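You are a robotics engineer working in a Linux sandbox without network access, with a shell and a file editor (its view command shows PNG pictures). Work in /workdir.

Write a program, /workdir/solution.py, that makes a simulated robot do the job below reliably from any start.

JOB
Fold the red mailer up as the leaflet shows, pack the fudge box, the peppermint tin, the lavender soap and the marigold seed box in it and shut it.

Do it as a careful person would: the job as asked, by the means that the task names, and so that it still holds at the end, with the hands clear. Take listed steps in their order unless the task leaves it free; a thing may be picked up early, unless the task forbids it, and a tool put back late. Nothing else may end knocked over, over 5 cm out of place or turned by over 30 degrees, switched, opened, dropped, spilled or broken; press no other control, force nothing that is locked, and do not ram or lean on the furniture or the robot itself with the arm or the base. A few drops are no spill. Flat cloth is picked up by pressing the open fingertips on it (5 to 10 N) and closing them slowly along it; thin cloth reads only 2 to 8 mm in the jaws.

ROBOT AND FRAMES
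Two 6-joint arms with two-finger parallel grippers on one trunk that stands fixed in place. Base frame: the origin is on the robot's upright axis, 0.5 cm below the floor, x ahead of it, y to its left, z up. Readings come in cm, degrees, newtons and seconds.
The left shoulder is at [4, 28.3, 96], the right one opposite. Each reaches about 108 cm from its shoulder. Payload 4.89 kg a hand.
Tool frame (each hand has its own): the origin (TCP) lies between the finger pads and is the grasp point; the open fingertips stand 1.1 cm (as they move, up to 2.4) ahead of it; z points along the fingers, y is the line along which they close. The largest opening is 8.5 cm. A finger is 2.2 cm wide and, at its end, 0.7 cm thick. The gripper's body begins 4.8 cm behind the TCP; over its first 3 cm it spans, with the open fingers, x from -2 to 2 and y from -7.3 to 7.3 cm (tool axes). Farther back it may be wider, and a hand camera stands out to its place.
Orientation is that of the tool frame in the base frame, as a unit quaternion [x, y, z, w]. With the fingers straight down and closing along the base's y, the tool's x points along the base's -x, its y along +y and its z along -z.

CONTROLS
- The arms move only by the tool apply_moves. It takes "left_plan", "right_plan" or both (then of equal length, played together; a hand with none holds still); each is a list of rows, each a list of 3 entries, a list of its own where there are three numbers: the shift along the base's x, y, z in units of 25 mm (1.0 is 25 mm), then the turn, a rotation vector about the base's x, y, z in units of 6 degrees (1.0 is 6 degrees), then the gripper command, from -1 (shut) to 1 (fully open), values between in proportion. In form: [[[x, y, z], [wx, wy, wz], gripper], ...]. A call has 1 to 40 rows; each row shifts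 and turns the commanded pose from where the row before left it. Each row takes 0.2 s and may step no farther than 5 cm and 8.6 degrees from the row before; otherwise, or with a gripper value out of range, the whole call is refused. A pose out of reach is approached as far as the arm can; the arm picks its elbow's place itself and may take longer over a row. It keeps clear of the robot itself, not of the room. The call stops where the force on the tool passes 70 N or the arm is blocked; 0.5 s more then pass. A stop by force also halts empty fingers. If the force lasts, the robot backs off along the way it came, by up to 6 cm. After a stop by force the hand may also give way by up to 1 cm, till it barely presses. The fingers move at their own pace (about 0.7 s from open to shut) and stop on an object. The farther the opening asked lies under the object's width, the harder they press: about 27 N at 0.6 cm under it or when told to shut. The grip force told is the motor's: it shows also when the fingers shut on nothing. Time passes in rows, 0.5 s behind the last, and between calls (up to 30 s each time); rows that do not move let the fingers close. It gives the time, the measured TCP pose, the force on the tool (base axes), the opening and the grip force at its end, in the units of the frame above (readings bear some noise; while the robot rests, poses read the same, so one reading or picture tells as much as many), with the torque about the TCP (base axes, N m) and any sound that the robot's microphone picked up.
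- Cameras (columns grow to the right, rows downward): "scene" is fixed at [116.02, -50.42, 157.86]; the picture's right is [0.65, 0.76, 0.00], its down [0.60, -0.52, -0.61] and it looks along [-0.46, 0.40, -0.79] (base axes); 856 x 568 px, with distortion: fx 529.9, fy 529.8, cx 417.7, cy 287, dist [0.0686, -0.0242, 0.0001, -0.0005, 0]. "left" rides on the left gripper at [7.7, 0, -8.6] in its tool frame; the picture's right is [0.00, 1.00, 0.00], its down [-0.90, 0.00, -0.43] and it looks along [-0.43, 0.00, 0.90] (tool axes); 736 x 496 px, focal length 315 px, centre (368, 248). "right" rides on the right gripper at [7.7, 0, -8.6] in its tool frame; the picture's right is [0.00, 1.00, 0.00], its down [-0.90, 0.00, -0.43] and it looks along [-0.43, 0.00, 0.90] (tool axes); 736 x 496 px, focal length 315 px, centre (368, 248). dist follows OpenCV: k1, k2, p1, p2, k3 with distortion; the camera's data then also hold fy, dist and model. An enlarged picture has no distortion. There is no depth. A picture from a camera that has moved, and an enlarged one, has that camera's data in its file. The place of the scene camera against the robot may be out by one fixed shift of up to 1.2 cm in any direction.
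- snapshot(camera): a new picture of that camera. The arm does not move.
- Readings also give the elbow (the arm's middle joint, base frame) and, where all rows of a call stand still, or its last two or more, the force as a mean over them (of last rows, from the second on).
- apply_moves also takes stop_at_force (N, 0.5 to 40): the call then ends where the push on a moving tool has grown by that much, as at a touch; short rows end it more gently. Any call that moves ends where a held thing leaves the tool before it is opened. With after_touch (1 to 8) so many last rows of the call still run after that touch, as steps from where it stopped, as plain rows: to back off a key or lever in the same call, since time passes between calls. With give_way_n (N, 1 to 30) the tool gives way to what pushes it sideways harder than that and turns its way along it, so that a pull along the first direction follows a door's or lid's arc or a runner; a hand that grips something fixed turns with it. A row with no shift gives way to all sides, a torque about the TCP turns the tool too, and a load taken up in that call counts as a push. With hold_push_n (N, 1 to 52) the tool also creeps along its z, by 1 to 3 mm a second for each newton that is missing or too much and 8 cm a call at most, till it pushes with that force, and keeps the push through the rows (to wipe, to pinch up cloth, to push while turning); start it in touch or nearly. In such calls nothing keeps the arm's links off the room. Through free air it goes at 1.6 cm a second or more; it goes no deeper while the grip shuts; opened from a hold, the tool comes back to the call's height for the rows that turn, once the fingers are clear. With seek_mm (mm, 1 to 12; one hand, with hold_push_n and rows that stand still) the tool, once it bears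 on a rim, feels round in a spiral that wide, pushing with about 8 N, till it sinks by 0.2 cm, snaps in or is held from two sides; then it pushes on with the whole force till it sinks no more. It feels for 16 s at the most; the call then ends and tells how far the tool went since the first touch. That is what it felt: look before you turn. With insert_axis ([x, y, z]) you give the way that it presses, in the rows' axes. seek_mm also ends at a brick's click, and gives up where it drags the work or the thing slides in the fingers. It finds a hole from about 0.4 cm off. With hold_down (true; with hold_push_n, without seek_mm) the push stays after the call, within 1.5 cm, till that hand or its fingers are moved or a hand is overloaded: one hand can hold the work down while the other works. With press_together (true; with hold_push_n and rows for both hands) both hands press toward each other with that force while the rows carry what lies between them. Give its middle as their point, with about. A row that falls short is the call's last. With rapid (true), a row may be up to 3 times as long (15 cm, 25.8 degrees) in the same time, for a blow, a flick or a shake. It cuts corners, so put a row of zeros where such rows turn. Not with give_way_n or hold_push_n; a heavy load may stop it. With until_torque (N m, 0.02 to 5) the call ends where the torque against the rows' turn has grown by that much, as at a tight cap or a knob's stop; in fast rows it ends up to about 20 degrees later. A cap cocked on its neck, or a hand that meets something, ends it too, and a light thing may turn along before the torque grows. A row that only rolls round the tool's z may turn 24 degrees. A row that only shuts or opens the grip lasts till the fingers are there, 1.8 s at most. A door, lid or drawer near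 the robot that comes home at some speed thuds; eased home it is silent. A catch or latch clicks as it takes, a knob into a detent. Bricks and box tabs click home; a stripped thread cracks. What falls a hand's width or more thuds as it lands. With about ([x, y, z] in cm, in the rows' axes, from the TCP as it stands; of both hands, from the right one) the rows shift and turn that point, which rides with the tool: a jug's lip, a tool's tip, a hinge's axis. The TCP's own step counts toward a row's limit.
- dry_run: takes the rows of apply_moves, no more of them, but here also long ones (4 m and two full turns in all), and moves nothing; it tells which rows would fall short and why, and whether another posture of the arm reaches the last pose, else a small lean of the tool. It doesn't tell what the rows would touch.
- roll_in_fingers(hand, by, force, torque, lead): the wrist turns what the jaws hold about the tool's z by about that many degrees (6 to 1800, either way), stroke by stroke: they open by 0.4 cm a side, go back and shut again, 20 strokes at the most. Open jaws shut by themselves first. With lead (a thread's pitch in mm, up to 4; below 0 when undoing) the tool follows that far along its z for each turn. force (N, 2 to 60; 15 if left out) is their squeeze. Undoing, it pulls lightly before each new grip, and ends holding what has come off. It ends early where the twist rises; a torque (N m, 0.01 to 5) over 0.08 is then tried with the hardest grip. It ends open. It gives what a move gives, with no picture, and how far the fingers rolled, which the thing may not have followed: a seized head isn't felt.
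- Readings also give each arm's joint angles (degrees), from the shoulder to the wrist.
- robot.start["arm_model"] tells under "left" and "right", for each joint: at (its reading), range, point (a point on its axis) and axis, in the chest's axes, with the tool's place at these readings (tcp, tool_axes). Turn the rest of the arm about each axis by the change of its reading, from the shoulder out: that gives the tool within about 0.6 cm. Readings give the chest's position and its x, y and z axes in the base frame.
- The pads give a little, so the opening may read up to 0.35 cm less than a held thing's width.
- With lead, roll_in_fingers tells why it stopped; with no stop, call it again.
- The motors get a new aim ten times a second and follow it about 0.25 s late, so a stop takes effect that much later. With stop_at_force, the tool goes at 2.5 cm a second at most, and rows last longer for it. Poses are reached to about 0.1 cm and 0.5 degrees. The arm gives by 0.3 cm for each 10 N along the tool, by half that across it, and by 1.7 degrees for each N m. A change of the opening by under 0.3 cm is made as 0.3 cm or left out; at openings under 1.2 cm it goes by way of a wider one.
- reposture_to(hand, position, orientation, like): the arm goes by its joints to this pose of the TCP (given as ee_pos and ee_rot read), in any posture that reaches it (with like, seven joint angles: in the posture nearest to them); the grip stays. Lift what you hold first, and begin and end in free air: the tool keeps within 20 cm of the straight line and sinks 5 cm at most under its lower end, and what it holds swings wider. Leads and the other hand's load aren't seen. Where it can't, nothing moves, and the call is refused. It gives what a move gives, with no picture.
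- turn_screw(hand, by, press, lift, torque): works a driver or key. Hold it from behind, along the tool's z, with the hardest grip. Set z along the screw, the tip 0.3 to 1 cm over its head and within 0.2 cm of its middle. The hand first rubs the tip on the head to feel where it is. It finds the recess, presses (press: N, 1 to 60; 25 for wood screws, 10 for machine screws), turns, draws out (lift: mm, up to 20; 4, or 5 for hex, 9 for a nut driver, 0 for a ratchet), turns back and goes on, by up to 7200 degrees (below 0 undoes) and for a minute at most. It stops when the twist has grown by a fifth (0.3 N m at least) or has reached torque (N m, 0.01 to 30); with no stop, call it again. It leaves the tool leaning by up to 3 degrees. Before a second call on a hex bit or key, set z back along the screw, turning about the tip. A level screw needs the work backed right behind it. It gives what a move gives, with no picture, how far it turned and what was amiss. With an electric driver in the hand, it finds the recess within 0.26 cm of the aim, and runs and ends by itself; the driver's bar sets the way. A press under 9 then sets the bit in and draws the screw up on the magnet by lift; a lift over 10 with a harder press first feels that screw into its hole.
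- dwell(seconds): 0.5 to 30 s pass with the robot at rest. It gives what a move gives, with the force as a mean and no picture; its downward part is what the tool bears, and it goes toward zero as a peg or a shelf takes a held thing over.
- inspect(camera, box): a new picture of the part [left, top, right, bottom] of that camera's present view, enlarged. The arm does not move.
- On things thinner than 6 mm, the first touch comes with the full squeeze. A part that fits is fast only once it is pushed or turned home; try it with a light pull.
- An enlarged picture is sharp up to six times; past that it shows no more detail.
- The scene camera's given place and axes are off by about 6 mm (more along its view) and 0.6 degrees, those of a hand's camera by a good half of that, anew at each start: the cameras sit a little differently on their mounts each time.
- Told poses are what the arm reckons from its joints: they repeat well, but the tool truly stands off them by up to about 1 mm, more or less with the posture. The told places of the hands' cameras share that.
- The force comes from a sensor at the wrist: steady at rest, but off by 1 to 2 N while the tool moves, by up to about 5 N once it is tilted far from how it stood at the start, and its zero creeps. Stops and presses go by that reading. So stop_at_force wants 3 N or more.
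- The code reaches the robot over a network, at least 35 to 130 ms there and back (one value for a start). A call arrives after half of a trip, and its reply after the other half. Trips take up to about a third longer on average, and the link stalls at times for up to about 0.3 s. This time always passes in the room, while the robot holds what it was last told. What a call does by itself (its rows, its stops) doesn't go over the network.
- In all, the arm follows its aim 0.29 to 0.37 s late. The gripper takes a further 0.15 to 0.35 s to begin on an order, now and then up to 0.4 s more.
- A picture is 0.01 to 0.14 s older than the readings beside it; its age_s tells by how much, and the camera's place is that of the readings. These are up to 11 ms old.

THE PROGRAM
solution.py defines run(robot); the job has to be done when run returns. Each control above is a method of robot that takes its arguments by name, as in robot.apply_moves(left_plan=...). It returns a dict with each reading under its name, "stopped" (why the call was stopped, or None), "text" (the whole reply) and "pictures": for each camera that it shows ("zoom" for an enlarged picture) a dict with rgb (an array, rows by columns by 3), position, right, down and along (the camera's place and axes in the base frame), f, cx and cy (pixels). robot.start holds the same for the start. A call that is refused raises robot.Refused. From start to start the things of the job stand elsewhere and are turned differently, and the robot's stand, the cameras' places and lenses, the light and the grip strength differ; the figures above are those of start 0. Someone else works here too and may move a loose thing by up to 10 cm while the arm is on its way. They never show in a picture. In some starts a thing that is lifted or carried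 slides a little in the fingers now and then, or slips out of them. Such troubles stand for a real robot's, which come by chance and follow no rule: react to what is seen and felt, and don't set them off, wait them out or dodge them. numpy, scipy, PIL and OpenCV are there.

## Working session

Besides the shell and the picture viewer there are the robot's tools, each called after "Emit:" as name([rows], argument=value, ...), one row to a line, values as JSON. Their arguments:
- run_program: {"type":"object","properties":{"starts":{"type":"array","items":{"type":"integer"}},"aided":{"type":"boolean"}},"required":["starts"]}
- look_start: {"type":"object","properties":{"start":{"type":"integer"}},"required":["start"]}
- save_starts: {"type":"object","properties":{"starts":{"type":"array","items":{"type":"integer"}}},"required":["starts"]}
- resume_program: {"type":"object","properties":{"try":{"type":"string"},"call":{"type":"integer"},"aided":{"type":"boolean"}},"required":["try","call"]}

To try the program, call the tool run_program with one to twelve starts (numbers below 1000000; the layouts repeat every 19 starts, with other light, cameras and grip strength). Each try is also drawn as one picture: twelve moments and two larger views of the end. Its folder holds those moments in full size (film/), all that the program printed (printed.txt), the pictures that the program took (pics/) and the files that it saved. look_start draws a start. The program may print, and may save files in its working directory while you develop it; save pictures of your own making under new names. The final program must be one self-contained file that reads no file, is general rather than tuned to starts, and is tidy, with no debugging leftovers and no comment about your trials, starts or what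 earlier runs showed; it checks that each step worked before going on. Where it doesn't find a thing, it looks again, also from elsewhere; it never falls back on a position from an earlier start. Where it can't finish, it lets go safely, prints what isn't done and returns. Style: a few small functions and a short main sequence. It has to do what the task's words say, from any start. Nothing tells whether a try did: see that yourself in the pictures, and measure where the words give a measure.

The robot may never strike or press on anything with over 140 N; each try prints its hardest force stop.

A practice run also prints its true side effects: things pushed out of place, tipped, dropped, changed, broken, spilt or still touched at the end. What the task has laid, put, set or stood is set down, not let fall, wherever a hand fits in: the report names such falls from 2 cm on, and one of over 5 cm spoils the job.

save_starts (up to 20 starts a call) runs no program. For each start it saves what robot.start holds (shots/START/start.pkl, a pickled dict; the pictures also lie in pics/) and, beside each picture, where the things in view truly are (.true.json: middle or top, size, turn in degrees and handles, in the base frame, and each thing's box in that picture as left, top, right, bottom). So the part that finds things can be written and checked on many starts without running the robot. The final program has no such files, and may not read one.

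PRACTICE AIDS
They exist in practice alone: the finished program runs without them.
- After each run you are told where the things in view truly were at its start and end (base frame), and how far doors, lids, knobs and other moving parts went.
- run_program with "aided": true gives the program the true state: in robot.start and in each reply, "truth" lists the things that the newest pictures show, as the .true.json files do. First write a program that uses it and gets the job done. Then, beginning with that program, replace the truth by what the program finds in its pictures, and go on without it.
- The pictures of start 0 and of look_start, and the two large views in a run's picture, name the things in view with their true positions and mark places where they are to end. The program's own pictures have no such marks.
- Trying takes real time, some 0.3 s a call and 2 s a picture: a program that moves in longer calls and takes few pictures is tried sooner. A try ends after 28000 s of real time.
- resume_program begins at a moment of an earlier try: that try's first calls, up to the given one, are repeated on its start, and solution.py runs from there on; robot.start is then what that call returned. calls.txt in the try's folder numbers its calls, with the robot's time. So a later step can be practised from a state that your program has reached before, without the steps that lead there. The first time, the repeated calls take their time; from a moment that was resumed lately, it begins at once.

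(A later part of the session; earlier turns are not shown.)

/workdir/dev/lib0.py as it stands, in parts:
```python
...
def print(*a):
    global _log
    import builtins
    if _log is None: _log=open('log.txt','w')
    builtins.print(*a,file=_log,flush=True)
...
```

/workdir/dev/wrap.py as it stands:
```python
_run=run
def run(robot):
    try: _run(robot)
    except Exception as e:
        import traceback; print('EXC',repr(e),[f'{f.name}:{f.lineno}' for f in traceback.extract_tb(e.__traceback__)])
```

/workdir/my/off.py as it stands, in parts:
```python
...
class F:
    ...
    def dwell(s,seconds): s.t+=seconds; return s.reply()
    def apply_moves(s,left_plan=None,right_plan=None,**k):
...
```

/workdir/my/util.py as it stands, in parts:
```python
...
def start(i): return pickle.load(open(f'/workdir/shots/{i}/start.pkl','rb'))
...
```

```bash
cd /workdir && cat src/i_place.py src/j_fold.py
```

```text
# ---------------------------------------------------------------- finding and moving the mailer

def survey(room):
    """Find the mailer, the leaflet, the table and the goods."""
    views = [room.view(camera, room.rig.robot.start) for camera in CAMERAS]
    for more in look_around(room):
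        views += more
        mailer = find_blank(views, range(66, 84, 4))
        if mailer and fit_mailer(views, mailer, PANELS, height_doubt=5, calibrate=True) > 200:
            room.mailer, room.leaflet = mailer, find_leaflet(views, mailer.origin[2])
        if room.leaflet:
            break
    else:
        raise Trouble("the mailer or its leaflet was not found")
    room.table = map_table(views, room.mailer, room.leaflet)
    feel_table(room)
    for name in GOODS:
        if not sight(room, views, name):
            search(room, name)


def locate(room, views=None):
    """Measure the mailer's place anew; gives how far it was off."""
    mailer, views = room.mailer, views or room.look()
    before, angles = mailer.panels()["floor"][0], mailer.angles
    steady = [name for name in PANELS if not angles.get("back") or name in ("floor", "front") or name[0] == "outer"
              or name[0] in ("top", "inner") and angles.get(("outer", name[1]), 0) in (0, 90)]
    rough = follow_mailer(views, mailer) if any(angles.values()) else find_blank(views, mailer.origin[2:]) or mailer
    elsewhere = Mailer(rough.origin, rough.yaw, angles)
    here, there = fit_mailer(views, mailer, steady, (0.8, 0.4)), fit_mailer(views, elsewhere, steady)
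    if there > 1.1 * here + 20:
        mailer.origin, mailer.yaw = elsewhere.origin, elsewhere.yaw
    elif here < 15:
        raise Trouble("the mailer is not where it was expected")
    return norm(mailer.panels()["floor"][0] - before).max()


def feel_table(room):
    """Touch the blank to learn the table's height."""
    side = min(SIDES, key=lambda side: norm(arm_base(side) - room.mailer.origin))
    hand, touch = room.hand(side), tip(CARD * Z, overview(room, side).R)
    hand.travel(touch.raised(8))
    locate(room)
    hand.go(touch.raised(1.5))
    if not hand.go(touch.raised(-1.5), step=0.2, stop_at_force=4):
        raise Trouble("the table was not felt")
    room.mailer.origin[2] += hand.measured.p[2] - touch.p[2]
    hand.go(touch.raised(5))


def overview(room, side, turn=0):
    """A pose from which a hand's camera looks down on the mailer from the side of its own arm."""
    camera = heading(bearing(room.mailer.inward(arm_base(side))) + turn)
    return tip(10 * camera + vec(0, 2, 17), tool(camera))


def calibrate(room):
    """Measure the blank and the cameras' errors from several sides."""
    views = []
    for side in SIDES:
        rest(room, -side)
        for turn in (-50, 50):
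            room.hand(side).travel(overview(room, side, turn))
            views += room.look(NAME[side])
    rest(room)
    locate(room)
    fit_mailer(views + room.look("scene"), room.mailer, PANELS, calibrate=True)


class Needs(NamedTuple):
    """What a stage asks of the mailer's place.

    `work` lists a working hand's side and poses with the other hand's holding pose, if any.
    The table has to bear the spots in `borne`; its edge must not run through those in `pried`.
    """
    work: list
    borne: tuple = ()
    pried: tuple = ()


def work_cost(room, origins, axes, side, poses, hold):
    """The strain on the arms of one piece of work, for each of several places of the mailer."""
    placed = {k: Pose(origins + p @ axes.T, axes @ R, w)
              for k, each in ((side, poses), (-side, [hold])) if each[0] for p, R, w in [stacked(each)]}
    cost = sum(room.strain(k, each).max(1) for k, each in placed.items())
    return 2 * (cost + shortfall(arm_gap(placed).min(1) - 2.5) if hold else cost)


def drag_cost(room, origins, turn, side, grip):
    """The strain on an arm that pinches the mailer and slides it, for each of several places."""
    mailer, parts = room.mailer, np.linspace(0, 1, 2 + abs(turn) // 12)
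    poses = stacked(Frame(mailer.origin, mailer.yaw + part * turn).world(grip) for part in parts)
    return 2 * room.strain(side, poses.shifted(parts[:, None] * (origins - mailer.origin))).max(1)


def best_place(room, needs):
    """Cost and frame of the place on the table that best meets these needs."""
    mailer, best = room.mailer, (1000, room.mailer)
    (side, _, grip), pinched = needs.work[0], mailer.angles.get("front", 0) > 50
    borne, pried = np.array([*needs.borne, *PANELS["floor"][3]]), np.reshape(needs.pried, (-1, 3))
    body = mailer.inward(mailer.cloud())[::5]
    footprint = cKDTree(body[:, :2])
    for turn in sorted((turn for turn in range(-180, 180, 6) if abs(wrap(mailer.yaw + turn + 60)) < 90), key=abs):
        origins = mailer.origin + grid(np.arange(-30, 19, 2), np.arange(-30, 49, 2), [0])[:, None]
        axes = rot(Z, mailer.yaw + turn)
        cost = abs(turn) / 30 + norm(origins[:, 0] - mailer.origin) / 10
        cost += (cost > 0) * (2 if pinched else 8)
        cost += (norm(origins[:, 0, :2] - [56, 0]) / 12) ** 2 + (wrap(mailer.yaw + turn + 60) / 30) ** 2
        cost += shortfall(room.leaflet_gap(origins + body @ axes.T).min(1) - 4)
        cost += 2 * shortfall(room.table_gap(origins + borne @ axes.T) - 4).sum(1)
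        cost += 2 * shortfall(abs(room.table_gap(origins + pried @ axes.T)) - 4).sum(1)
        for good in room.goods.values():
            cost += 2 * (footprint.query(((good.origin - origins[:, 0]) @ axes)[:, :2])[0] < 6)
        for work in needs.work:
            origins, cost = origins[cost < best[0]], cost[cost < best[0]]
            cost += work_cost(room, origins, axes, *work)
        if pinched:
            cost += drag_cost(room, origins, turn, -side, grip)
        if (cost < best[0]).any():
            best = cost.min(), Frame(origins[cost.argmin(), 0], mailer.yaw + turn)
    return best


def lies_at(mailer, place):
    return norm((mailer.origin - place.origin)[:2]) < 1.3 and abs(wrap(mailer.yaw - place.yaw)) < 4


def slide_cost(room, frames):
    """For each frame, how near the mailer comes to the leaflet and to falling off the table."""
    body = room.mailer.inward(room.mailer.cloud())
    return np.array([4 * shortfall(room.leaflet_gap(frame.outward(body)).min() - 2.5)
                     + shortfall(room.table_gap(frame.outward(body.mean(0))) - 9) for frame in frames])


def slides(room, place):
    """Ways for the mailer to a place, as lists of frames: straight, or bowed to or from the leaflet."""
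    mailer, pivot = room.mailer, vec(0, 5)
    start, end, turn = mailer.outward(pivot), place.outward(pivot), wrap(place.yaw - mailer.yaw)
    for bow in (0, -4, -8, 4):
        yield [Frame(start + part * (end - start) + bow * sin(180 * part) * room.leaflet.axes[:, 1]
                     - rot(Z, mailer.yaw + part * turn) @ pivot, mailer.yaw + part * turn)
               for part in np.linspace(0, 1, 19)]


def swept(room, frames, needs):
    """The points that the mailer passes over, and those where the hands then come low."""
    body = room.mailer.inward(room.mailer.cloud())
    centres = np.vstack([arm_balls(side, stacked(map(frames[-1].world, poses)))[0] for side, poses, _ in needs.work])
    return np.vstack([frame.outward(body) for frame in frames] + [centres[centres[..., 2] < room.mailer.origin[2] + 5]])


def in_corner(frame, side, corner, camera, slack=0.2):
    """Shut fingertips on the table in a nook between the blank's side flap and ear, in the base frame."""
    point = frame.outward(corner * (vec(14.85, 6.9) + slack))
    home = (arm_base(side) - point) * [1, 1, 0]
    R = tool(frame.axes @ camera, home / norm(home) * np.clip(2.3 * (norm(home) - 84), 0, 30))
    return tip(point + abs(R[2, :2]) @ [1.1, 0.7] * Z, R)


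def plan_push(room, place):
    """The frames through which the blank can be pushed towards a place, and each hand's nook and camera side."""
    plans = []
    for (rank, frames), swap, end in product(enumerate(slides(room, place)), SIDES, SIDES):
        cost, nooks, poses = slide_cost(room, frames), {}, {}
        for side in SIDES:
            options = [(side, side * swap * vec(1, end), camera) for camera in (-Y, Y)]
            paths = [stacked([in_corner(frame, *option) for frame in frames]) for option in options]
            strains = [room.strain(side, path) for path in paths]
            k = np.argmin(np.sum(strains, 1))
            nooks[side], poses[side] = options[k], paths[k]
            cost += strains[k] + shortfall(room.table_gap(paths[k].p + 2.4 * paths[k].R[..., 2]) - 2)
        cost += shortfall(arm_gap(poses) - 4)
        count = (np.maximum.accumulate(cost) < 30).sum()
        # Each diagonal pair of nooks has the longer lever for one way of turning.
        weak = end * wrap(place.yaw - room.mailer.yaw) > 10
        plans.append((cost[:count].max(initial=0) + cost.mean() + rank / 2 + 4 * weak - 10 * count, frames[:count], nooks))
    return min(plans, key=lambda plan: plan[0])[1:]


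def push_along(room, frames, nooks):
    """Feel for the table in both nooks, and push the blank through the frames for as long as it keeps up."""
    def follow(way, slack, step):
        rig.move({side: [in_corner(frame, *nook, slack).raised(depth[side]) for frame in way]
                  for side, nook in nooks.items()}, step=step)

    rig, mailer, depth = room.rig, room.mailer, dict.fromkeys(SIDES, -0.3)
    follow([mailer], 0.9, 0.6)
    depth = {side: room.hand(side).lag[2] - 0.37 for side in SIDES}
    follow([mailer], 0.2, 0.6)
    for part in np.array_split(frames, 1 + len(frames) // 7):
        follow(part, 0.2, 2)
        mailer.origin, mailer.yaw = part[-1].origin, part[-1].yaw
        if locate(room) > 3:
            break
    depth = dict.fromkeys(SIDES, 0.2)
    follow(part[-1:], 0.7, 2)
    rig.move({side: [rig.aim[side].raised(6)] for side in SIDES})


def push_blank(room, needs):
    """Slide the flat blank between the fingertips of both hands to a place that meets the needs."""
    for _ in range(8):
        place = best_place(room, needs)[1]
        if lies_at(room.mailer, place):
            clear_zone(room, swept(room, [room.mailer], needs))
            return
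        frames, nooks = plan_push(room, place)
        if len(frames) < 2:
            raise Trouble("the blank is out of reach")
        clear_zone(room, swept(room, frames, needs))
        rest(room)
        for side, nook in nooks.items():
            room.hand(side, WORLD).travel(in_corner(room.mailer, *nook, 0.9).raised(3))
        if locate(room) < 0.8:
            push_along(room, frames, nooks)
    raise Trouble("the blank could not be pushed into place")


def hold_at(room, needs):
    """Pinch a wall, slide the mailer to a place that meets the needs, and hold it down there."""
    side, _, grip = needs.work[0]
    holder, place = room.hand(-side), best_place(room, needs)[1]

    def best_slide():
        return min(slides(room, place), key=lambda frames: (
            slide_cost(room, frames) + room.strain(-side, stacked(frame.world(grip) for frame in frames))).sum())

    clear_zone(room, swept(room, best_slide(), needs))
    rest(room, side)
    holder.pinch(grip)
    room.rig.move({-side: [frame.world(grip) for frame in best_slide()[::3]]}, step=2, turn=4)
    room.mailer.origin, room.mailer.yaw = place.origin, place.yaw
    # A weak grip needs the table's help; a strong one would make the card judder on it.
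    holder.go(grip.raised(-0.3 if holder.grip < 45 else 0))
    return holder


# ---------------------------------------------------------------- stages of the folding

def measure(room, expected):
    """Note the angles of creases as the pictures show them."""
    if expected:
        mailer, views = room.mailer, room.look()
        mailer.angles.update(expected)
        locate(room, views)
        for name in expected:
            mailer.angles[name] = fold_angle(views, mailer, name, room.leaflet)


def work(side, hold, *strokes):
    """An entry for Needs.work, with only those poses that differ clearly."""
    poses = Rehearsal(side, *strokes).poses
    distinct = {(*np.round(pose.backed(24).p / 3), *np.round(4 * pose.R[:, 0])): pose for pose in poses}
    return side, list(distinct.values()), hold


def front_stage(room):
    angle = room.mailer.angles.get("front", 0)
    needs = min((Needs([work(s, floor_press(-s), fold_front)], (vec(0, 12),), (vec(3.5 * s, -13),)) for s in SIDES),
                key=lambda needs: best_place(room, needs)[0])
    if angle < 12:
        room.work_spot = best_place(room, back_needs(-1))[1].origin
        push_blank(room, needs)
        calibrate(room)
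    s, _, press = needs.work[0]
    room.hand(-s).press(press)
    fold_front(room.hand(s), angle)
    room.mailer.angles.update({("front ear", k): EARS_BENT_OUT for k in SIDES})
    room.hand(-s).release()


def back_needs(s):
    tilts = [floor_tilt(s, angle) for angle in (0, 35, 70)]
    return Needs([(-s, [back_press(-s), side_press(-s)], tilts[0]), (s, tilts, back_press(-s)),
                  (-s, [back_press(-s).raised(14)], tilts[1]), work(s, side_press(-s), fold_back)],
                 (vec(-18 * s, 0), vec(0, 14)))


def crease_back(room, hand, holder):
    """Start the back crease by tilting the floor up, so that the lid comes off the table."""
    s = hand.side
    hand.go(floor_tilt(s, 0).raised(0.1))
    holder.press(back_press(-s))
    hand.go(*(floor_tilt(s, angle) for angle in np.linspace(0, 70, 9)))
    hand.wait(2)
    hand.go(*(floor_tilt(s, angle) for angle in np.linspace(70, 36, 5)))
    holder.release()
    holder.go(back_press(-s).raised(14))
    hand.go(*(floor_tilt(s, angle) for angle in np.linspace(36, 0, 5)))
    hand.expect(1)
    measure(room, {"back": 33})
    if room.mailer.angles["back"] < 18:
        raise Trouble("the back crease did not give")


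def back_stage(room):
    mailer = room.mailer
    s = min(SIDES, key=lambda s: best_place(room, back_needs(s))[0])
    hand, holder = hold_at(room, back_needs(s)), room.hand(-s)
    if mailer.angles.get("back", 0) < 40:
        crease_back(room, hand, holder)
    holder.press(side_press(-s))
    hand.unpinch()
    for peak in (157, 163):
        fold_back(hand, mailer.angles["back"], peak)
        mailer.angles.update({("back ear", k): EARS_BENT_OUT for k in SIDES})
        rest(room, s)
        measure(room, {"back": 90})
        if not 18 <= mailer.angles["back"] < 87:
            break
    holder.release()


def ear_stage(room, s):
    strokes = [partial(fold_ear, end=end) for end, name in ((1, "back ear"), (-1, "front ear"))
               if room.mailer.angles[name, s] < 66] or [right_back]
    holder = hold_at(room, Needs([work(s, front_grip(-s), *strokes)]))
    for stroke in strokes:
        stroke(room.hand(s))
    holder.unpinch()


def raise_stage(room, s):
    holder = hold_at(room, Needs([work(s, front_grip(-s), raise_side)], pried=(vec(23 * s, 0),)))
    raise_side(room.hand(s), room.mailer.angles.get(("outer", s), 0))
    holder.unpinch()


def roll_stage(room, s):
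    hand, angles = room.hand(s), room.mailer.angles
    grip, strokes = (side_grip(-s), []) if ("inner", -s) in angles else (front_grip(-s), [right_back])
    holder = hold_at(room, Needs([work(s, grip, *strokes, roll_side, seat_tabs)]))
    if strokes:
        right_back(hand)
        angles["back"] = 88
    try:
        roll_side(hand, 7 if ("inner", s) in angles else 11)
        angles.update({(name, s): 90 for name in ("outer", "top", "inner", "front ear", "back ear")}, back=90)
        for x in (8.85, 8.6, 9.1):
            seat_tabs(hand, x)
            if room.rig.clicks >= 2:
                break
        else:
            raise Trouble("the tabs did not click home")
    except Trouble:
        # A side that is not locked springs open and stays bent like a hook.
        angles.update({("outer", s): 51, ("top", s): 45, ("inner", s): 45})
        raise
    room.rig.clicks = 0
    holder.unpinch()


def wing_stage(room, s):
    holder = hold_at(room, Needs([work(s, side_grip(-s), fold_wing)]))
    fold_wing(room.hand(s))
    holder.unpinch()


def lid_stage(room, stroke):
    """Work on the lid, at a place where the mailer can be packed as well."""
    packing = [pose for s in SIDES for pose in way_in(Good("any", vec(0, 0)), s)]
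    needs = Needs([(1, packing[:1], side_grip(-1)), work(1, top_press(-1), fold_tuck, close_lid),
                   (1, packing, None), (-1, packing, None)], (vec(0, -10),))
    if not lies_at(room.mailer, best_place(room, needs)[1]):
        hold_at(room, needs).unpinch()
    room.hand(-1).press(top_press(-1))
    stroke(room.hand(1))
    room.hand(-1).release()


def shut(room):
    angles = room.mailer.angles
    if angles.get("lid", 90) < 15:  # An earlier try did not get the wings in.
        for s in SIDES:
            wing_stage(room, s)
    lid_stage(room, partial(close_lid, angle=angles.get("lid", 0)))
```

```bash
cd /workdir && cat my/build.py my/res.py my/sq.py; cat solution.py | tail -60; ls runs | tail -30
```

```text
"""build.py [final] [upto=K] [resume=RUN:START:K] [extra=FILE]"""
import sys,glob,base64,zlib,pickle
o=dict(a.split('=') if '=' in a else (a,1) for a in sys.argv[1:])
s=''.join(open(f).read() for f in sorted(glob.glob('/workdir/src/[a-z]_*.py')))
if 'extra' in o: s+=open(o['extra']).read()
if 'final' not in o:
    w=open('/workdir/my/wrap.py').read().replace('_UPTO = 99',f"_UPTO = {o.get('upto',99)}")
    if 'resume' in o:
        r,st,k=o['resume'].split(':'); f=glob.glob(f'/workdir/runs/{int(r):03d}_start{st}/state_{k}.pkl')[0]; b=open(f,'rb').read()
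        w=w.replace('_RESUME = None',f"_RESUME = _pk.loads(_zl.decompress(_b64.b64decode({base64.b64encode(zlib.compress(b))!r})))")
        print(f.split('/')[3],'call',pickle.loads(b)['n'])
    s+=w
compile(s,'solution.py','exec'); open('/workdir/solution.py','w').write(s); print(s.count('\n'),'lines')
"""res.py RUN START K CALL: state of stage K, moved to a later call; poses are read from the robot"""
import sys,pickle
r,st,k,n=sys.argv[1:]; d=pickle.load(open(f'/workdir/runs/{int(r):03d}_start{st}/state_{k}.pkl','rb')); d['n']=int(n); d['k']=0; d['live']=True
pickle.dump(d,open(f'/workdir/runs/{int(r):03d}_start{st}/state_99.pkl','wb'))
import glob,re,sys,os
for d in sorted(glob.glob('runs/'+sys.argv[1]+'_start*')):
    if not os.path.exists(d+'/trace.txt') or not open(d+'/log.txt').read().startswith('#0'): continue
    C=[l.split() for l in open(d+'/calls.txt')]; snap=[int(c[0]) for c in C if c[-1]=='snapshot']
    L=open(d+'/log.txt').read(); ev=[(snap[int(p)-1],n) for p,n in re.findall(r'sight p(\d+) (\w)',L) if int(p)<=len(snap)]
    cr=[int(x) for x in re.findall(r'(\d+) \S+ heard: crack',L)]
    sl=[int(x) for x in re.findall(r'STOP (\d+) \S*(?:pack|move_aside)\S* stopped.*left',L)]
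    T=[l for l in open(d+'/trace.txt')]; out=[]
    sh=max([int(x) for l in T[:14] for x in re.findall(r'g(\d+)',l)],default=0)
    for a,b in zip(T,T[1:]):
        if 'squeeze' in a.split()[1] and 'squeeze' not in b.split()[1]:
            n=int(a.split()[0]); nm=[e[1] for e in ev if e[0]<n][-1]; g=re.findall(r'w([\d.]+) g(\d+)',a)
            out.append(f"{nm}{g[0][1] if g else '-'}"+('C' if any(n-30<c<n+8 for c in cr) else '')+('S' if any(n<c<n+10 for c in sl) else ''))
    if out: print(d[5:].replace('start',''),f'shut{sh}',*out)
import numpy as np
def run(robot):
    H='right' if robot.start['right_ee_pos'][2]<90 else 'left'
    wide=robot.start[H+'_gripper_width']; w0=min(wide-2.6,5.9)+.4
    def g(w,yaw=0): return robot.apply_moves(**{H+'_plan':[[[0,0,0],[0,0,yaw/6],min(1,2*w/8.5-1)]]})
    def s(r): return f"{r[H+'_gripper_width']:.2f}/{r[H+'_grasp_force']:.0f}"+('C' if 'crack' in r['text'] else '')+('S' if r['stopped'] else '')
    N=[]
    for yaw,jump in ((0,.35),(3,.35),(-4,.35),(3,.45),(-3,.25),(0,.2),(2,.15),(-2,.1),(2,.6),(0,.8)):
        g(wide,yaw); w=w0; out=[]
        while w>2:
            g(wide); r=g(w); F=[robot.dwell(seconds=.5)[H+'_grasp_force'] for _ in range(4)]
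            out.append(f'{np.mean(F):.1f}'+('!'+s(r) if r['stopped'] or r[H+'_grasp_force']>5 else ''))
            if np.mean(F)>.5: break
            N+=F; w-=.05
        a=s(r); g(wide); print(yaw,f'{w:.2f}',*out[-3:],a,'jump',jump,s(g(w-jump)),s(robot.dwell(seconds=.5)),s(robot.dwell(seconds=3))); g(wide); w0=w+.2
    print(np.percentile(N,[10,50,75,90,99]))
054_start15
054_start16
054_start18
054_start5
054_start7
054_start9
055_start15
056_start12
056_start14
056_start19
056_start20
056_start22
056_start28
056_start30
056_start34
056_start5
056_start7
057_start28
058_start21
058_start23
058_start25
058_start27
058_start28
058_start29
058_start32
058_start35
058_start36
058_start37
059_start27
060_start28
```

```bash
cd /workdir && for d in 057_start28 059_start27 060_start28; do echo == $d; cat runs/$d/printed.txt | cut -c1-260; done; for r in 039 043 054 056 058; do python3 my/sq.py $r; done
```

```text
== 057_start28
4.25 4.25 0.2 None []
4.2 4.25 0.0 None []
4.15 4.19 2.1 None []
4.1 4.15 3.5 None []
4.05 4.15 4.1 None []
4.0 3.72 31.7 None ['heard: crack']
== 059_start27
4.34 4.40/0 4.40/0 4.40/0 | 4.40/0 4.40/0 4.40/0 | 4.40/0 4.40/0 4.40/0 |
4.30 4.33/1 4.33/0 4.33/1 | 4.33/0 4.33/0 4.33/0 | 4.33/0 4.33/0 4.33/0 |
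4.26 4.29/2 4.29/2 4.29/1 | 4.33/0 4.33/1 4.33/1 | 4.33/0 4.33/0 4.33/0 |
4.22 4.29/1 4.29/1 4.29/2 | 4.29/2 4.29/2 4.29/2 | 4.33/1 4.33/1 4.33/1 |
4.18 4.14/20 4.22/0 4.22/0 | 4.25/0 4.25/0 4.25/0 | 4.25/0 4.25/0 4.25/0 |
4.14 4.22/1 4.22/1 4.22/2 | 4.22/1 4.22/1 4.22/1 | 4.14/1 4.14/2 4.14/1 |
4.10 4.14/2 4.14/2 4.14/2 | 4.14/2 4.14/2 4.14/2 | 4.22/1 4.22/1 4.22/1 |
4.06 4.14/1 4.14/2 4.14/2 | 4.14/2 4.14/2 4.14/2 | 4.14/2 4.14/2 4.14/2 |
3.98 4.14/4 4.14/4 4.14/4 | 4.14/3 4.14/3 4.14/2 | 4.11/4 4.11/3 4.11/3 |
3.90 4.11/4 4.11/4 4.11/4 | 4.11/5 4.11/5 4.11/4 | 4.11/4 4.11/5 4.11/4 |
== 060_start28
0 4.13 0.1 0.0 2.0 4.19/2 jump 0.35 3.91/10 3.91/9 3.91/9
3 4.13 0.1 0.1 0.6 4.12/0 jump 0.35 3.91/11 3.91/11 3.91/11
-4 3.98 0.3 0.1 1.7 4.03/2 jump 0.35 3.29/29C 3.69/0 3.69/0
3 3.28 0.3 0.1 1.2 3.32/0 jump 0.45 3.13/22 3.13/22 3.13/23
-3 3.28 0.1 0.1 0.8 3.29/1 jump 0.25 3.19/9 3.19/9 3.19/9
0 3.28 0.0 0.0 1.1 3.29/1 jump 0.2 3.19/10 3.19/9 3.19/9
2 3.28 0.1 0.1 1.1 3.29/1 jump 0.15 3.35/0S 3.07/0 3.07/0
-2 2.88 0.1 0.1 1.1 2.91/1 jump 0.1 2.85/1S 2.88/3 2.88/3
2 2.88 0.1 0.1 1.4 2.91/1 jump 0.6 2.57/20 2.57/20 2.57/21
0 2.63 0.0 0.1 0.8 2.67/1 jump 0.8 2.23/26 2.23/26 2.23/26
[0.    0.1   0.1   0.15  0.405]
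039_1 shut28 f10 f10 p21 l21 m22 m13
039_2 shut70 l47 f24
039_3 shut70 l39 p31 f18 p29 l31 m15 m16
039_4 shut58 p40 p26 f7 p28 l26 l26 m7
039_5 shut68 f16 p30
039_55 shut69 p35 f- f4 p39 l25 l25 m5C m4C
039_6 shut33 f11 p19 f11 p20 l20 l19 m7
039_9 shut34 f5 p26
043_0 shut22 p18 p18
043_11 shut68 m18 m19 f32 p75 l48 l45 m25
043_2 shut70 l62 f10 p46 l46 m10 m9
043_5 shut68 f10 p35 p39
043_55 shut76 p41 f4 p43 l30 l33 m4 m4
043_7 shut23 p16
043_8 shut20 p24 p18 f9 p20 l18 l18 m6
043_9 shut34 f4 p38 f6
054_12 shut72 f5C p40
054_13 shut57 p40 l40 f13 p28 l31 m8 m9
054_14 shut23 f5 p16
054_15 shut28 p35 p28 f- f13 p28 l24 l22 m8 m6
054_16 shut22 p16 m5 p17 f4 p28 l26 l19 m6
054_18 shut27 m6 p22 f7 p22 l21 m- m6
054_5 shut69 f10 p36 p38
054_7 shut22 p17 f5 p16S p16 l16S l16 m3 m3
054_9 shut34 f4 p38 f7 p26 l21 m7
056_12 shut72 f2 p40 f5 f4 p40 l47 m4 m2
056_14 shut23 f3 p16 f6 p17 l16 m4
056_19 shut82 p54 m3 f6 p54 l91 l54 m4S m5
056_20 shut63 f7 f8 p44 l28 m6 m4
056_22 shut22 l17 p17 f3 p17 l18 m4 m2
056_28 shut39 f9C f4S f8 p- p3S p49 l37 m3
056_30 shut16 m5 m3 f3 p19 l19 l19 m3
056_34 shut26 p19 f4 p20 l19 l19 m8 m4
056_5 shut68 f7 p38 f6 p36 l35 l34 m9 m4
056_7 shut23 p16 f3 p16 l16 l16S l16 m2 m6S m2
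058_21 shut27 l29 p20 f2 f2 p19 l19 m5 m4S
058_23 shut80 p87S f3 p68 l52 l52 m5 m3
058_25 shut21 f3 f4S p18 l18 l18 m2
058_27 shut19 p18 f4 p18 l18 l18 m4
058_28 shut38 p47
058_29 shut41 p30 l25 f4 f3 p26 l20 m2 m2
058_32 shut36 p38 l42 f6 p25 l26 m-C m- m2
058_35 shut53 p31 m5 f2 p31 l62 l30 m6C
058_36 shut76 p49 f- f2 p41 l31 l41 m4 m4
058_37 shut38 p28 m2 p23 f3 p28 l28 m2
```

```bash
cd /workdir && cat > solution.py <<'EOF'
import numpy as np
def run(robot):
    H='right' if robot.start['right_ee_pos'][2]<90 else 'left'
    wide=robot.start[H+'_gripper_width']; w0=min(wide-2.6,5.9)+.4; sg=[1]
    def g(w,n=0):
        if not n: return robot.apply_moves(**{H+'_plan':[[[0,0,0],[0,0,0],min(1,2*w/8.5-1)]]})
        sg[0]*=-1
        return robot.apply_moves(**{H+'_plan':[[[0,0,sg[0]*.01/n],[0,0,0],min(1,2*w/8.5-1)]]*n})
    def s(r): return f"{r[H+'_gripper_width']:.2f}/{r[H+'_grasp_force']:.0f}"+('C' if 'crack' in r['text'] else '')+('S' if r['stopped'] else '')
    def touch(w):
        while w>2:
            g(wide); r=g(w); F=[robot.dwell(seconds=.5)[H+'_grasp_force'] for _ in range(3)]
            if np.mean(F)>.5: break
            w-=.04
        return w,s(r)
    w,a=touch(w0)
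    for jump in (.3,.3,.2,.12,.06,.45):
        print(f'touch {w:.2f} {a} jump {jump}')
        for n in (1,2,3):
            t=g(wide)['time_s']; R=[g(w-jump,n)]+[robot.dwell(seconds=.5) for _ in range(4)]
            print('  ',*[f"{r['time_s']-t:.1f}:{s(r)}" for r in R])
        w,a=touch(w+.08)
    print(w,a)
EOF
```

```text
(no output)
```

Emit:
resume_program(try="058_start27", call=448)

```text
start 27: the program ran to its end; ended at 1185 s after 273 calls; force stops 0; side effects: gift fudge is still touched; picture: runs/061_start27/film.png
truly, at the start (base frame, cm): red mailer middle [68.8, -9.1, 75.1], turned 20.0 degrees; fudge box middle [26.8, -10.3, 76.0], turned 65.0 degrees; red mailer inside top [68.6, -8.7, 75.3], turned 20.0 degrees; peppermint tin middle [35.1, 2.4, 75.9], turned -82.0 degrees; lavender soap middle [97.8, -12.0, 76.0], turned 101.0 degrees; marigold seed box middle [90.7, -20.8, 75.8], turned 28.0 degrees; mailer leaflet middle [64.0, 32.9, 88.2], turned -1.0 degrees; red mailer tuck flap middle [59.8, 15.0, 75.1], turned to -0.0 degrees (shut 90.0, open 0.0); red mailer lid middle [62.7, 7.3, 75.1], turned to -0.0 degrees (shut 90.0, open 0.0); red mailer right lid wing middle [72.5, 11.0, 75.1], turned to 0.0 degrees (shut 90.0, open 0.0); red mailer left lid wing middle [52.8, 3.6, 75.1], turned to 0.0 degrees (shut 90.0, open 0.0); red mailer left front ear middle [61.1, -21.2, 75.1], turned to -0.0 degrees (shut 90.0, open 0.0); red mailer back wall middle [65.7, -0.8, 75.1], turned to -0.0 degrees (shut 90.0, open 0.0); red mailer front wall middle [71.9, -17.3, 75.1], turned to 0.0 degrees (shut 90.0, open 0.0); red mailer right back ear middle [76.5, 3.1, 75.1], turned to 0.0 degrees (shut 90.0, open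 0.0); red mailer left back ear middle [55.0, -5.0, 75.1], turned to 0.0 degrees (shut 90.0, open 0.0)
truly, at the end (base frame, cm): red mailer middle [55.5, -4.9, 75.1], turned -44.0 degrees; fudge box middle [26.8, -10.3, 76.0], turned 65.0 degrees; red mailer inside top [55.8, -4.6, 75.3], turned -44.0 degrees; peppermint tin middle [27.9, 7.1, 75.9], turned -58.0 degrees; lavender soap middle [97.8, -12.0, 76.0], turned 101.0 degrees; marigold seed box middle [90.7, -20.8, 75.8], turned 28.0 degrees; red mailer left outer wall middle [48.8, 1.6, 78.3], turned to 89.6 degrees (shut 90.0, open 0.0); red mailer front wall middle [51.6, -9.0, 78.2], turned to 90.1 degrees (shut 90.0, open 0.0); red mailer left inner wall middle [49.3, 1.1, 78.3], turned to 86.1 degrees (shut 90.0, open 0.0); red mailer left wall top middle [49.0, 1.3, 81.4], turned to 93.2 degrees (shut 90.0, open 0.0); red mailer left lid wing middle [51.9, 3.3, 87.0], turned to 88.1 degrees (shut 90.0, open 0.0); red mailer back wall middle [59.4, -0.8, 78.3], turned to 89.7 degrees (shut 90.0, open 0.0); red mailer lid middle [59.5, -0.8, 86.9], turned to -0.1 degrees (shut 90.0, open 0.0); red mailer right wall top middle [62.0, -11.2, 81.5], turned to 82.3 degrees (shut 90.0, open 0.0); red mailer right outer wall middle [62.2, -11.4, 78.3], turned to 89.6 degrees (shut 90.0, open 0.0); red mailer tuck flap middle [58.1, -2.2, 94.4], turned to 45.4 degrees (shut 90.0, open 0.0)
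truly, parts that move: red mailer tuck flap turns from 90 (shut) to 0 (open) degrees: -0 at the start, -0 to 45.4 on the way, 45.4 at the end; red mailer lid turns from 90 (shut) to 0 (open) degrees: -0 at the start, -0.1 to -0 on the way, -0.1 at the end; red mailer right lid wing turns from 90 (shut) to 0 (open) degrees: 0 at the start, 0 to 0 on the way, 0 at the end; red mailer left lid wing turns from 90 (shut) to 0 (open) degrees: 0 at the start, 0 to 88.1 on the way, 88.1 at the end; red mailer left front ear turns from 90 (shut) to 0 (open) degrees: -0 at the start, -0 to -0 on the way, -0 at the end; red mailer back wall turns from 90 (shut) to 0 (open) degrees: -0 at the start, -0 to 89.7 on the way, 89.7 at the end; red mailer front wall turns from 90 (shut) to 0 (open) degrees: 0 at the start, 0 to 90.1 on the way, 90.1 at the end; red mailer right back ear turns from 90 (shut) to 0 (open) degrees: 0 at the start, 0 to 0 on the way, 0 at the end
touch 4.28 4.33/0 jump 0.3
   1.5:4.25/4 2.6:4.25/4 3.7:4.25/5 4.8:4.25/5 5.9:4.25/4
   1.7:4.25/5 2.7:4.25/4 3.8:4.25/5 4.9:4.25/4 6.0:4.25/5
   1.9:4.25/5 3.0:4.25/5 4.0:4.25/5 5.1:4.25/5 6.2:4.25/5
touch 4.24 4.29/1 jump 0.3
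   2.1:4.22/7 3.1:4.22/6 4.2:4.22/7 5.3:4.22/6 6.4:4.22/5
   2.3:4.22/6 3.4:4.22/6 4.5:4.22/6 5.5:4.22/6 6.6:4.22/6
   2.5:4.22/6 3.6:4.22/6 4.7:4.22/6 5.8:4.22/6 6.9:4.22/6
touch 4.32 4.33/1 jump 0.2
   1.3:4.29/3 2.4:4.29/2 3.4:4.29/3 4.5:4.29/3 5.6:4.29/3
   1.7:4.29/2 2.8:4.29/2 3.9:4.29/2 5.0:4.29/2 6.0:4.29/2
   1.9:4.29/2 3.0:4.29/2 4.1:4.29/2 5.2:4.29/2 6.3:4.29/2
touch 4.28 4.33/1 jump 0.12
   2.4:4.81/0 3.5:4.14/1 4.5:4.14/1 5.6:4.14/1 6.7:4.14/0
   1.5:4.22/1 2.6:4.22/0 3.7:4.22/1 4.7:4.22/1 5.8:4.22/0
   1.7:4.22/0 2.8:4.22/0 3.9:4.22/0 5.0:4.22/0 6.0:4.22/0
touch 4.12 4.14/1 jump 0.06
   1.3:4.14/2 2.4:4.14/2 3.5:4.14/2 4.6:4.14/2 5.6:4.14/2
   1.5:4.14/2 2.6:4.14/2 3.7:4.14/2 4.8:4.14/2 5.9:4.14/2
   1.8:4.14/2 2.9:4.14/2 4.0:4.14/2 5.1:4.14/2 6.2:4.14/2
touch 4.16 4.22/1 jump 0.45
   1.5:4.07/8 2.6:4.07/8 3.7:4.07/8 4.8:4.07/8 5.9:4.07/8
   2.3:4.07/8 3.4:4.07/8 4.4:4.07/8 5.5:4.07/8 6.6:4.07/8
   2.3:4.07/9 3.4:4.07/8 4.5:4.07/9 5.6:4.07/8 6.7:4.07/9
4.16 4.14/1
```

Emit:
resume_program(try="056_start28", call=35)

```text
start 28: the program ran to its end; ended at 637 s after 443 calls; force stops 0; side effects: gift fudge broken; gift fudge is still touched; picture: runs/062_start28/film.png
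truly, at the start (base frame, cm): red mailer middle [70.5, -40.2, 74.7], turned -123.0 degrees; fudge box middle [79.7, 3.7, 75.6], turned 54.0 degrees; red mailer inside top [70.8, -40.4, 74.8], turned -123.0 degrees; peppermint tin middle [75.8, -5.4, 75.5], turned -6.0 degrees; lavender soap middle [73.3, -66.4, 75.5], turned -54.0 degrees; marigold seed box middle [71.6, -81.5, 75.4], turned -171.0 degrees; red mailer right front ear middle [56.9, -45.1, 74.7], turned to -0.0 degrees (shut 90.0, open 0.0); red mailer right inner wall middle [59.8, -56.4, 74.7], turned to 0.0 degrees (shut 90.0, open 0.0); red mailer right wall top middle [61.7, -53.6, 74.7], turned to 0.0 degrees (shut 90.0, open 0.0); red mailer right outer wall middle [63.6, -50.7, 74.7], turned to -0.0 degrees (shut 90.0, open 0.0); red mailer front wall middle [63.1, -35.4, 74.7], turned to 0.0 degrees (shut 90.0, open 0.0); red mailer left front ear middle [69.5, -25.9, 74.7], turned to -0.0 degrees (shut 90.0, open 0.0); red mailer right back ear middle [71.4, -54.6, 74.7], turned to 0.0 degrees (shut 90.0, open 0.0)
truly, at the end (base frame, cm): red mailer middle [70.5, -40.2, 74.7], turned -123.0 degrees; fudge box middle [79.5, 4.0, 75.6], turned 53.0 degrees; red mailer inside top [70.8, -40.4, 74.8], turned -123.0 degrees; peppermint tin middle [75.8, -5.4, 75.5], turned -6.0 degrees; lavender soap middle [73.3, -66.4, 75.5], turned -54.0 degrees; marigold seed box middle [71.6, -81.5, 75.4], turned -171.0 degrees; red mailer left inner wall middle [81.1, -24.0, 74.7], turned to 0.0 degrees (shut 90.0, open 0.0); red mailer left wall top middle [79.2, -26.9, 74.7], turned to 0.0 degrees (shut 90.0, open 0.0); red mailer left front ear middle [69.5, -25.9, 74.7], turned to -0.0 degrees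 (shut 90.0, open 0.0); red mailer left outer wall middle [77.3, -29.8, 74.7], turned to -0.0 degrees (shut 90.0, open 0.0); red mailer left back ear middle [84.0, -35.4, 74.7], turned to 0.0 degrees (shut 90.0, open 0.0); red mailer front wall middle [63.1, -35.4, 74.7], turned to 0.0 degrees (shut 90.0, open 0.0)
truly, parts that move: red mailer right front ear turns from 90 (shut) to 0 (open) degrees: -0 at the start, -0 to -0 on the way, -0 at the end; red mailer right inner wall turns from 90 (shut) to 0 (open) degrees: 0 at the start, 0 to 0 on the way, 0 at the end; red mailer right wall top turns from 90 (shut) to 0 (open) degrees: 0 at the start, 0 to 0 on the way, 0 at the end; red mailer right outer wall turns from 90 (shut) to 0 (open) degrees: -0 at the start, -0 to -0 on the way, -0 at the end; red mailer front wall turns from 90 (shut) to 0 (open) degrees: 0 at the start, 0 to 0 on the way, 0 at the end; red mailer left front ear turns from 90 (shut) to 0 (open) degrees: -0 at the start, -0 to -0 on the way, -0 at the end; red mailer right back ear turns from 90 (shut) to 0 (open) degrees: 0 at the start, 0 to 0 on the way, 0 at the end; red mailer left inner wall turns from 90 (shut) to 0 (open) degrees: 0 at the start, 0 to 0 on the way, 0 at the end
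touch 4.13 4.19/2 jump 0.3
   2.4:4.00/8 3.5:4.00/8 4.6:4.00/8 5.7:4.00/8 6.8:4.00/7
   2.2:3.97/3S 3.3:4.68/2C 4.4:3.88/1 5.4:3.88/2 6.5:3.88/1
   2.0:3.88/0 3.0:3.88/0 4.1:3.88/1 5.2:3.88/1 6.3:3.88/1
touch 3.81 3.84/2 jump 0.3
   1.7:3.72/16 2.8:3.72/15 3.9:3.72/15 5.0:3.72/15 6.1:3.72/15
   2.5:3.72/14 3.5:3.72/13 4.6:3.72/14 5.7:3.72/14 6.8:3.72/14
   2.7:3.69/9 3.8:3.69/9 4.9:3.69/10 6.0:3.69/9 7.0:3.69/9
touch 3.77 3.81/2 jump 0.2
   2.6:3.60/0S 3.6:3.60/0 4.7:3.60/0 5.8:3.60/0 6.9:3.60/0
   1.7:3.60/0 2.8:3.60/0 3.9:3.60/0 5.0:3.60/0 6.0:3.60/0
   1.9:3.60/0 3.0:3.60/0 4.1:3.60/0 5.2:3.60/0 6.3:3.60/0
touch 3.21 3.29/3 jump 0.12
   2.5:3.07/0S 3.6:3.13/0 4.6:3.13/0 5.7:3.13/0 6.8:3.13/0
   1.7:3.13/0 2.8:3.13/0 3.9:3.13/0 5.0:3.13/0 6.1:3.13/0
   2.0:3.13/0 3.1:3.13/0 4.2:3.13/0 5.2:3.13/0 6.3:3.13/0
touch 2.85 2.91/2 jump 0.06
   2.2:3.13/1S 3.3:2.76/0 4.4:2.76/0 5.4:2.76/0 6.5:2.76/0
   1.6:2.76/0 2.6:2.76/0 3.7:2.76/0 4.8:2.76/0 5.9:2.76/0
   1.9:2.76/0 3.0:2.76/0 4.1:2.76/0 5.2:2.76/0 6.3:2.76/0
touch 2.61 2.64/1 jump 0.45
   2.5:2.51/24 3.6:2.51/24 4.6:2.51/24 5.7:2.51/24 7.0:2.51/24
   2.9:2.51/25 4.0:2.51/24 5.0:2.51/24 6.1:2.51/24 7.2:2.51/25
   2.3:2.51/27 3.4:2.51/27 4.5:2.51/27 5.6:2.51/27 6.7:2.51/27
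2.6099999999999994 2.64/2
```

```bash
cd /workdir && cat my/tr.sh; for s in 32 35; do grep -n crack runs/058_start$s/log.txt; done; sh my/tr.sh 58 32 646 700 | cut -c1-150 | awk '{print $1,$(NF-3),$(NF-2),$(NF-1),$NF}' | tr '\n' ';'; echo; sh my/tr.sh 58 35 596 640 | cut -c1-150| awk '{print $1,$(NF-3),$(NF-2),$(NF-1),$NF}' | tr '\n' ';'; cat my/wrap.py
```

```text
# tr.sh RUN START FROM TO
awk -v a=$3 -v b=$4 '$1>=a && $1<=b' /workdir/runs/$(printf %03d $1)_start$2/trace.txt | sed 's/  */ /g; s/\[ /[/g; s/ \]/]/g; s/_stage//; s/hold_at\///; s/approach\/travel/appr/; s/wait\/wait/wait/; s/[lr]\[[-0-9. ]* [34][0-9]\.[0-9]*\] F\[[-0-9 ]*\] w8\.[0-9]* //g; s/^\([0-9]*\) [a-z_\/]*\/\([a-z_]*\/[a-z_]*\) /\1 \2 /'
111:   648 pack/move_aside/pick_up/squeeze heard: crack
90:   597 pack/pick_up/squeeze heard: crack
646 e[-1 -3 0] -0;647 e[-1 -3 0] -0;648 e[-1 -3 0] -0;649 e[-1 -3 0] -0;650 e[-1 -3 0] -0;651 e[-1 -3 0] -0;652 e[-1 -3 0] -0;653 e[-1 -3 0] -0;654 e[-1 -3 0] -0;655 e[-1 -3 0] -0;656 e[-1 -3 0] -0;657 e[-1 -3 0] -0;658 e[-1 -3 0] -0;659 e[-1 -3 0] -0;660 e[-1 -3 0] -0;661 e[-1 -3 0] -0;662 e[-1 -3 0] -0;663 e[-1 -3 0] -0;664 e[-1 -3 0] -0;665 e[-1 -3 0] -0;666 e[-1 -3 0] -0;667 e[-1 -3 0] -0;668 e[-1 -3 0] -0;669 e[-1 -3 0] -0;670 e[-1 -3 0] -0;671 e[-1 -3 0] -0;672 e[-1 -3 0] -0;673 e[-1 -3 0] -0;674 e[-1 -3 0] -0;675 e[-1 -3 0] -0;677 e[-1 -3 0] -0;678 e[-1 -3 0] -0;679 e[-1 -3 0] -0;680 e[-1 -3 0] -0;681 e[-1 -3 0] -0;682 e[-1 -3 0] -0;683 e[-1 -3 0] -0;684 e[-1 -3 0] -0;685 e[-1 -3 0] -0;686 e[-1 -3 0] -0;687 e[-1 -3 0] -0;688 e[-1 -3 0] -0;689 e[-1 -3 0] -0;690 e[-1 -3 0] -0;691 e[-1 -3 0] -0;692 e[-1 -3 0] -0;693 e[-1 -3 0] -0;694 e[-1 -3 0] -0;695 e[-1 -3 0] -0;696 e[-1 -3 0] -0;697 e[-1 -3 0] -0;698 e[-1 -3 0] -0;699 e[-1 -3 0] -0;700 e[-1 -3 0] -0;
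596 e[-1 0 1] 0;597 e[-1 0 1] 0;598 e[-1 0 1] 0;599 e[-1 0 1] 0;600 e[-1 0 1] 0;601 e[-1 0 1] 0;605 e[0 0 1] 0;606 e[0 0 1] 0;607 e[0 0 1] 0;608 e[0 0 1] 0;609 e[0 0 1] 0;610 e[0 0 1] 0;611 e[0 0 1] 0;612 e[0 0 1] 0;613 e[0 0 1] 0;615 e[0 0 1] 0;616 e[0 0 1] 0;617 e[0 0 1] 0;618 e[0 0 1] 0;622 e[0 0 1] -0;623 e[0 0 1] -0;624 e[0 0 1] -0;625 e[0 0 1] -0;629 e[0 0 1] -0;630 1] -0 l=50 tf=58;631 1] -0 l=55 tf=114;632 -0 l=72 rlw=89 tf=105;633 0 1] -0 tf=102;634 1] -0 l=84 tf=95;635 1] -0 l=92 tf=88;636 e[0 0 1] -0;637 e[0 0 1] -0;638 e[0 0 1] -0;639 e[0 0 1] -0;640 e[0 0 1] -0;
# ======== dev wrapper
import pickle as _pk, traceback as _tb, builtins as _bi, time as _tm, base64 as _b64, zlib as _zl
np.set_printoptions(precision=1, suppress=True, linewidth=200)
_LOG = None
def _log(*a):
    global _LOG
    if _LOG is None: _LOG = open('log.txt', 'w')
    _bi.print(*a, file=_LOG, flush=True)
class _Px:
    def __init__(s, r): s.r = r; s.Refused = r.Refused; s.start = r.start; s.n = 0; s.T = {}; s.old = {}; s.t = 0; s.np = 0; s.see(r.start)
    def see(s, r):
        for t in r.get('truth', []):
            n = t['name'].replace('red mailer ', ''); s.T[n] = t
            if n in GOODS or 'leaflet' in n:
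                c = np.array(t['centre']); o = s.old.setdefault(n, c)
                if norm(c - o) > .4:
                    s.old[n] = c
                    if not any(w in _where() for w in ('set_down', 'pack', 'squeeze')) and not (_R.rig.load and _R.rig.load.good.name == n): _log('  MOVED', s.n, _where(), n, c - o)
        s.t = r.get('time_s', s.t)
    def __getattr__(s, k):
        def f(**kw):
            r = getattr(s.r, k)(**kw); s.n += 1; s.see(r); s.np += k == 'snapshot'
            if r.get('stopped') and 'stop_at_force' not in kw: _log('  STOP', s.n, _where(), r['stopped'][:60])
            for l in r['text'].split('\n'):
                if l.startswith('heard'): _log('  ', s.n, _where(), l[:60])
            if k not in ('snapshot', 'inspect'):
                with open('trace.txt', 'a') as o:
                    m = _R.mailer or WORLD
                    _bi.print(s.n, _where(), *[f"{h[0]}{m.inward(np.array(r[h+'_ee_pos']))} F{(np.array(r[h+'_ft_force'])@m.axes).round().astype(int)} w{r[h+'_gripper_width']}"+(f" g{r[h+'_grasp_force']:.0f}" if r[h+'_grasp_force']>.5 else '') for h in ('left', 'right')], _err(), _ang('tr'), file=o)
            return r
        return f
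def _where(): return '/'.join(f.name for f in _tb.extract_stack() if f.name[0] not in '_<' and f.name not in ('f', 'g', 'go', 'move', 'run', 'carry_out') and f.filename == _where.__code__.co_filename)
def _err():
    t = _P.T.get('red mailer'); m = _R.mailer
    if not t or not m: return ''
    return f"e{(10*m.inward(np.array(t['centre'])-.15*Z)).round().astype(int)} {wrap(t['yaw']-m.yaw):.0f}" + (f" tilt{t['tilt']}" if t['tilt'] else '')
def _ang(key):
    out = []; old = _P.old.setdefault(key, {})
    for n, t in sorted(_P.T.items()):
        if 'now' in t and abs(t['now'] - old.get(n, 0)) > 1.9: old[n] = t['now']; out.append(''.join(x[0] for x in n.split()) + '=' + str(round(t['now'])))
    return ' '.join(out)
def _hook(name, after):
    if name not in globals(): return
    fn = globals()[name]
    def g(*a, **k):
        r = fn(*a, **k); after(r, *a); return r
    globals()[name] = g
_N = [0]
def _good(r, room, views, name, *a):
    g = room.goods.get(name); t = _P.T.get(name)
    _log('  sight', f'p{_P.np}', name[:5], r, *([g.origin[:2], round(g.yaw)] if g else []), *([f"e{(10*g.inward(np.array(t['centre'])))[:2].round()} {(t['yaw']-g.yaw+90)%180-90:.0f} ds{g.size-t['size']} tilt{t['tilt']}"] if g and t else []))
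_hook('fit_mailer', lambda r, *a: _N.__setitem__(0, r))
_hook('locate', lambda r, *a: _log('  loc', _P.n, f'p{_P.np}', _where().split('/', 1)[-1].replace('/approach',''), f'{r:.1f} n{_N[0]}', _err(), _ang('log')))
_hook('measure', lambda r, room, e, *a: e and _log('  meas', _P.n, f'p{_P.np}', *[f"{k if isinstance(k,str) else k[0]}:{round(room.mailer.angles[k])}" for k in e], '|', _ang('log')))
def _dump(r, room, e):
    if e: _pk.dump(dict(np=_P.np, e=e, aim={s: tuple(p) for s, p in room.rig.aim.items()}, errors=room.errors, mailer=vars(room.mailer), leaflet=vars(room.leaflet),
                        true={n: t['now'] for n, t in _P.T.items() if 'now' in t}), open(f'meas_{_P.n:03d}.pkl', 'wb'))
_hook('measure', _dump)
_hook('sight', _good)
_hook('best_place', lambda r, *a: _log('  place', f'{r[0]:.0f}', r[1].origin[:2], round(r[1].yaw)))
_RESUME = None
_UPTO = 99
def _stage(k, title, fn):
    tried = []
    def g(room, *a):
        tried.append(1)
        if room.mailer and len(tried) == 1:
            _pk.dump(dict(k=k, n=_P.n, clicks=room.rig.clicks, aim={s: tuple(p) for s, p in room.rig.aim.items()}, errors=room.errors, table=room.table.astype(np.float32), ws=room.work_spot, mailer=vars(room.mailer),
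                          leaflet=vars(room.leaflet), goods={n: vars(g) for n, g in room.goods.items()}), open(f'state_{k}.pkl', 'wb'))
        _log(f'#{k} {title} call {_P.n} t={_P.t:.0f}')
        try: fn(room, *a)
        except Trouble as e: _log('  TROUBLE', _P.n, e, [f.name for f in _tb.extract_tb(e.__traceback__)][1:]); raise
        if title.startswith('pack') and _P.start.get('truth'):
            n = title[12:]; rest(room, -1); _log('  inside', lies_inside(room, n, 1), room.mailer.inward(np.array(_P.T[n]['centre'])), _P.T[n]['tilt'])
    return g
_Room = Room
def Room(robot):
    global _R
    if _RESUME: robot.start = {**robot.r.dwell(seconds=.5), 'pictures': robot.r.snapshot(camera='scene')['pictures']}
    _R = room = _Room(robot)
    if _RESUME:
        d = _RESUME; mk = lambda c, v: (o := c.__new__(c), o.__dict__.update(v))[0]
        room.rig.aim = {s: Pose(*p) for s, p in d['aim'].items()}; room.errors = d['errors']; room.table = d["table"]; room.work_spot = d["ws"]
        room.mailer = mk(Mailer, d['mailer']); room.leaflet = mk(Frame, d['leaflet']); room.goods = {n: mk(Good, v) for n, v in d['goods'].items()}
        _P.n = d['n'] + 2; room.rig.clicks = d.get('clicks', 0)
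        if d.get('live'):
            room.look(); t = _P.T['red mailer']; room.mailer.origin[:2] = t['centre'][:2]; room.mailer.yaw = t['yaw']
            room.rig.aim = {s: (m := room.rig.measured(s)).opened(0 if room.rig.read(s, 'grasp_force') > 15 else m.w) for s in SIDES}
    return room
_run = run
def run(robot):
    global _P, stages
    _P = _Px(robot)
    _S = [(t, _stage(k, t, fn), *a) for k, (t, fn, *a) in enumerate(stages())][(_RESUME or {}).get('k', 0):_UPTO]; stages = lambda: _S
    globals()['print'] = lambda *a: (_log('PRINT', *a), _bi.print(*a))
    try: _run(_P)
    except Exception as e: _log('EXC', repr(e), [f'{f.name}:{f.lineno}' for f in _tb.extract_tb(e.__traceback__)])
    _log('END', _P.n, f't={_P.t:.0f}', _ang('end'))
```

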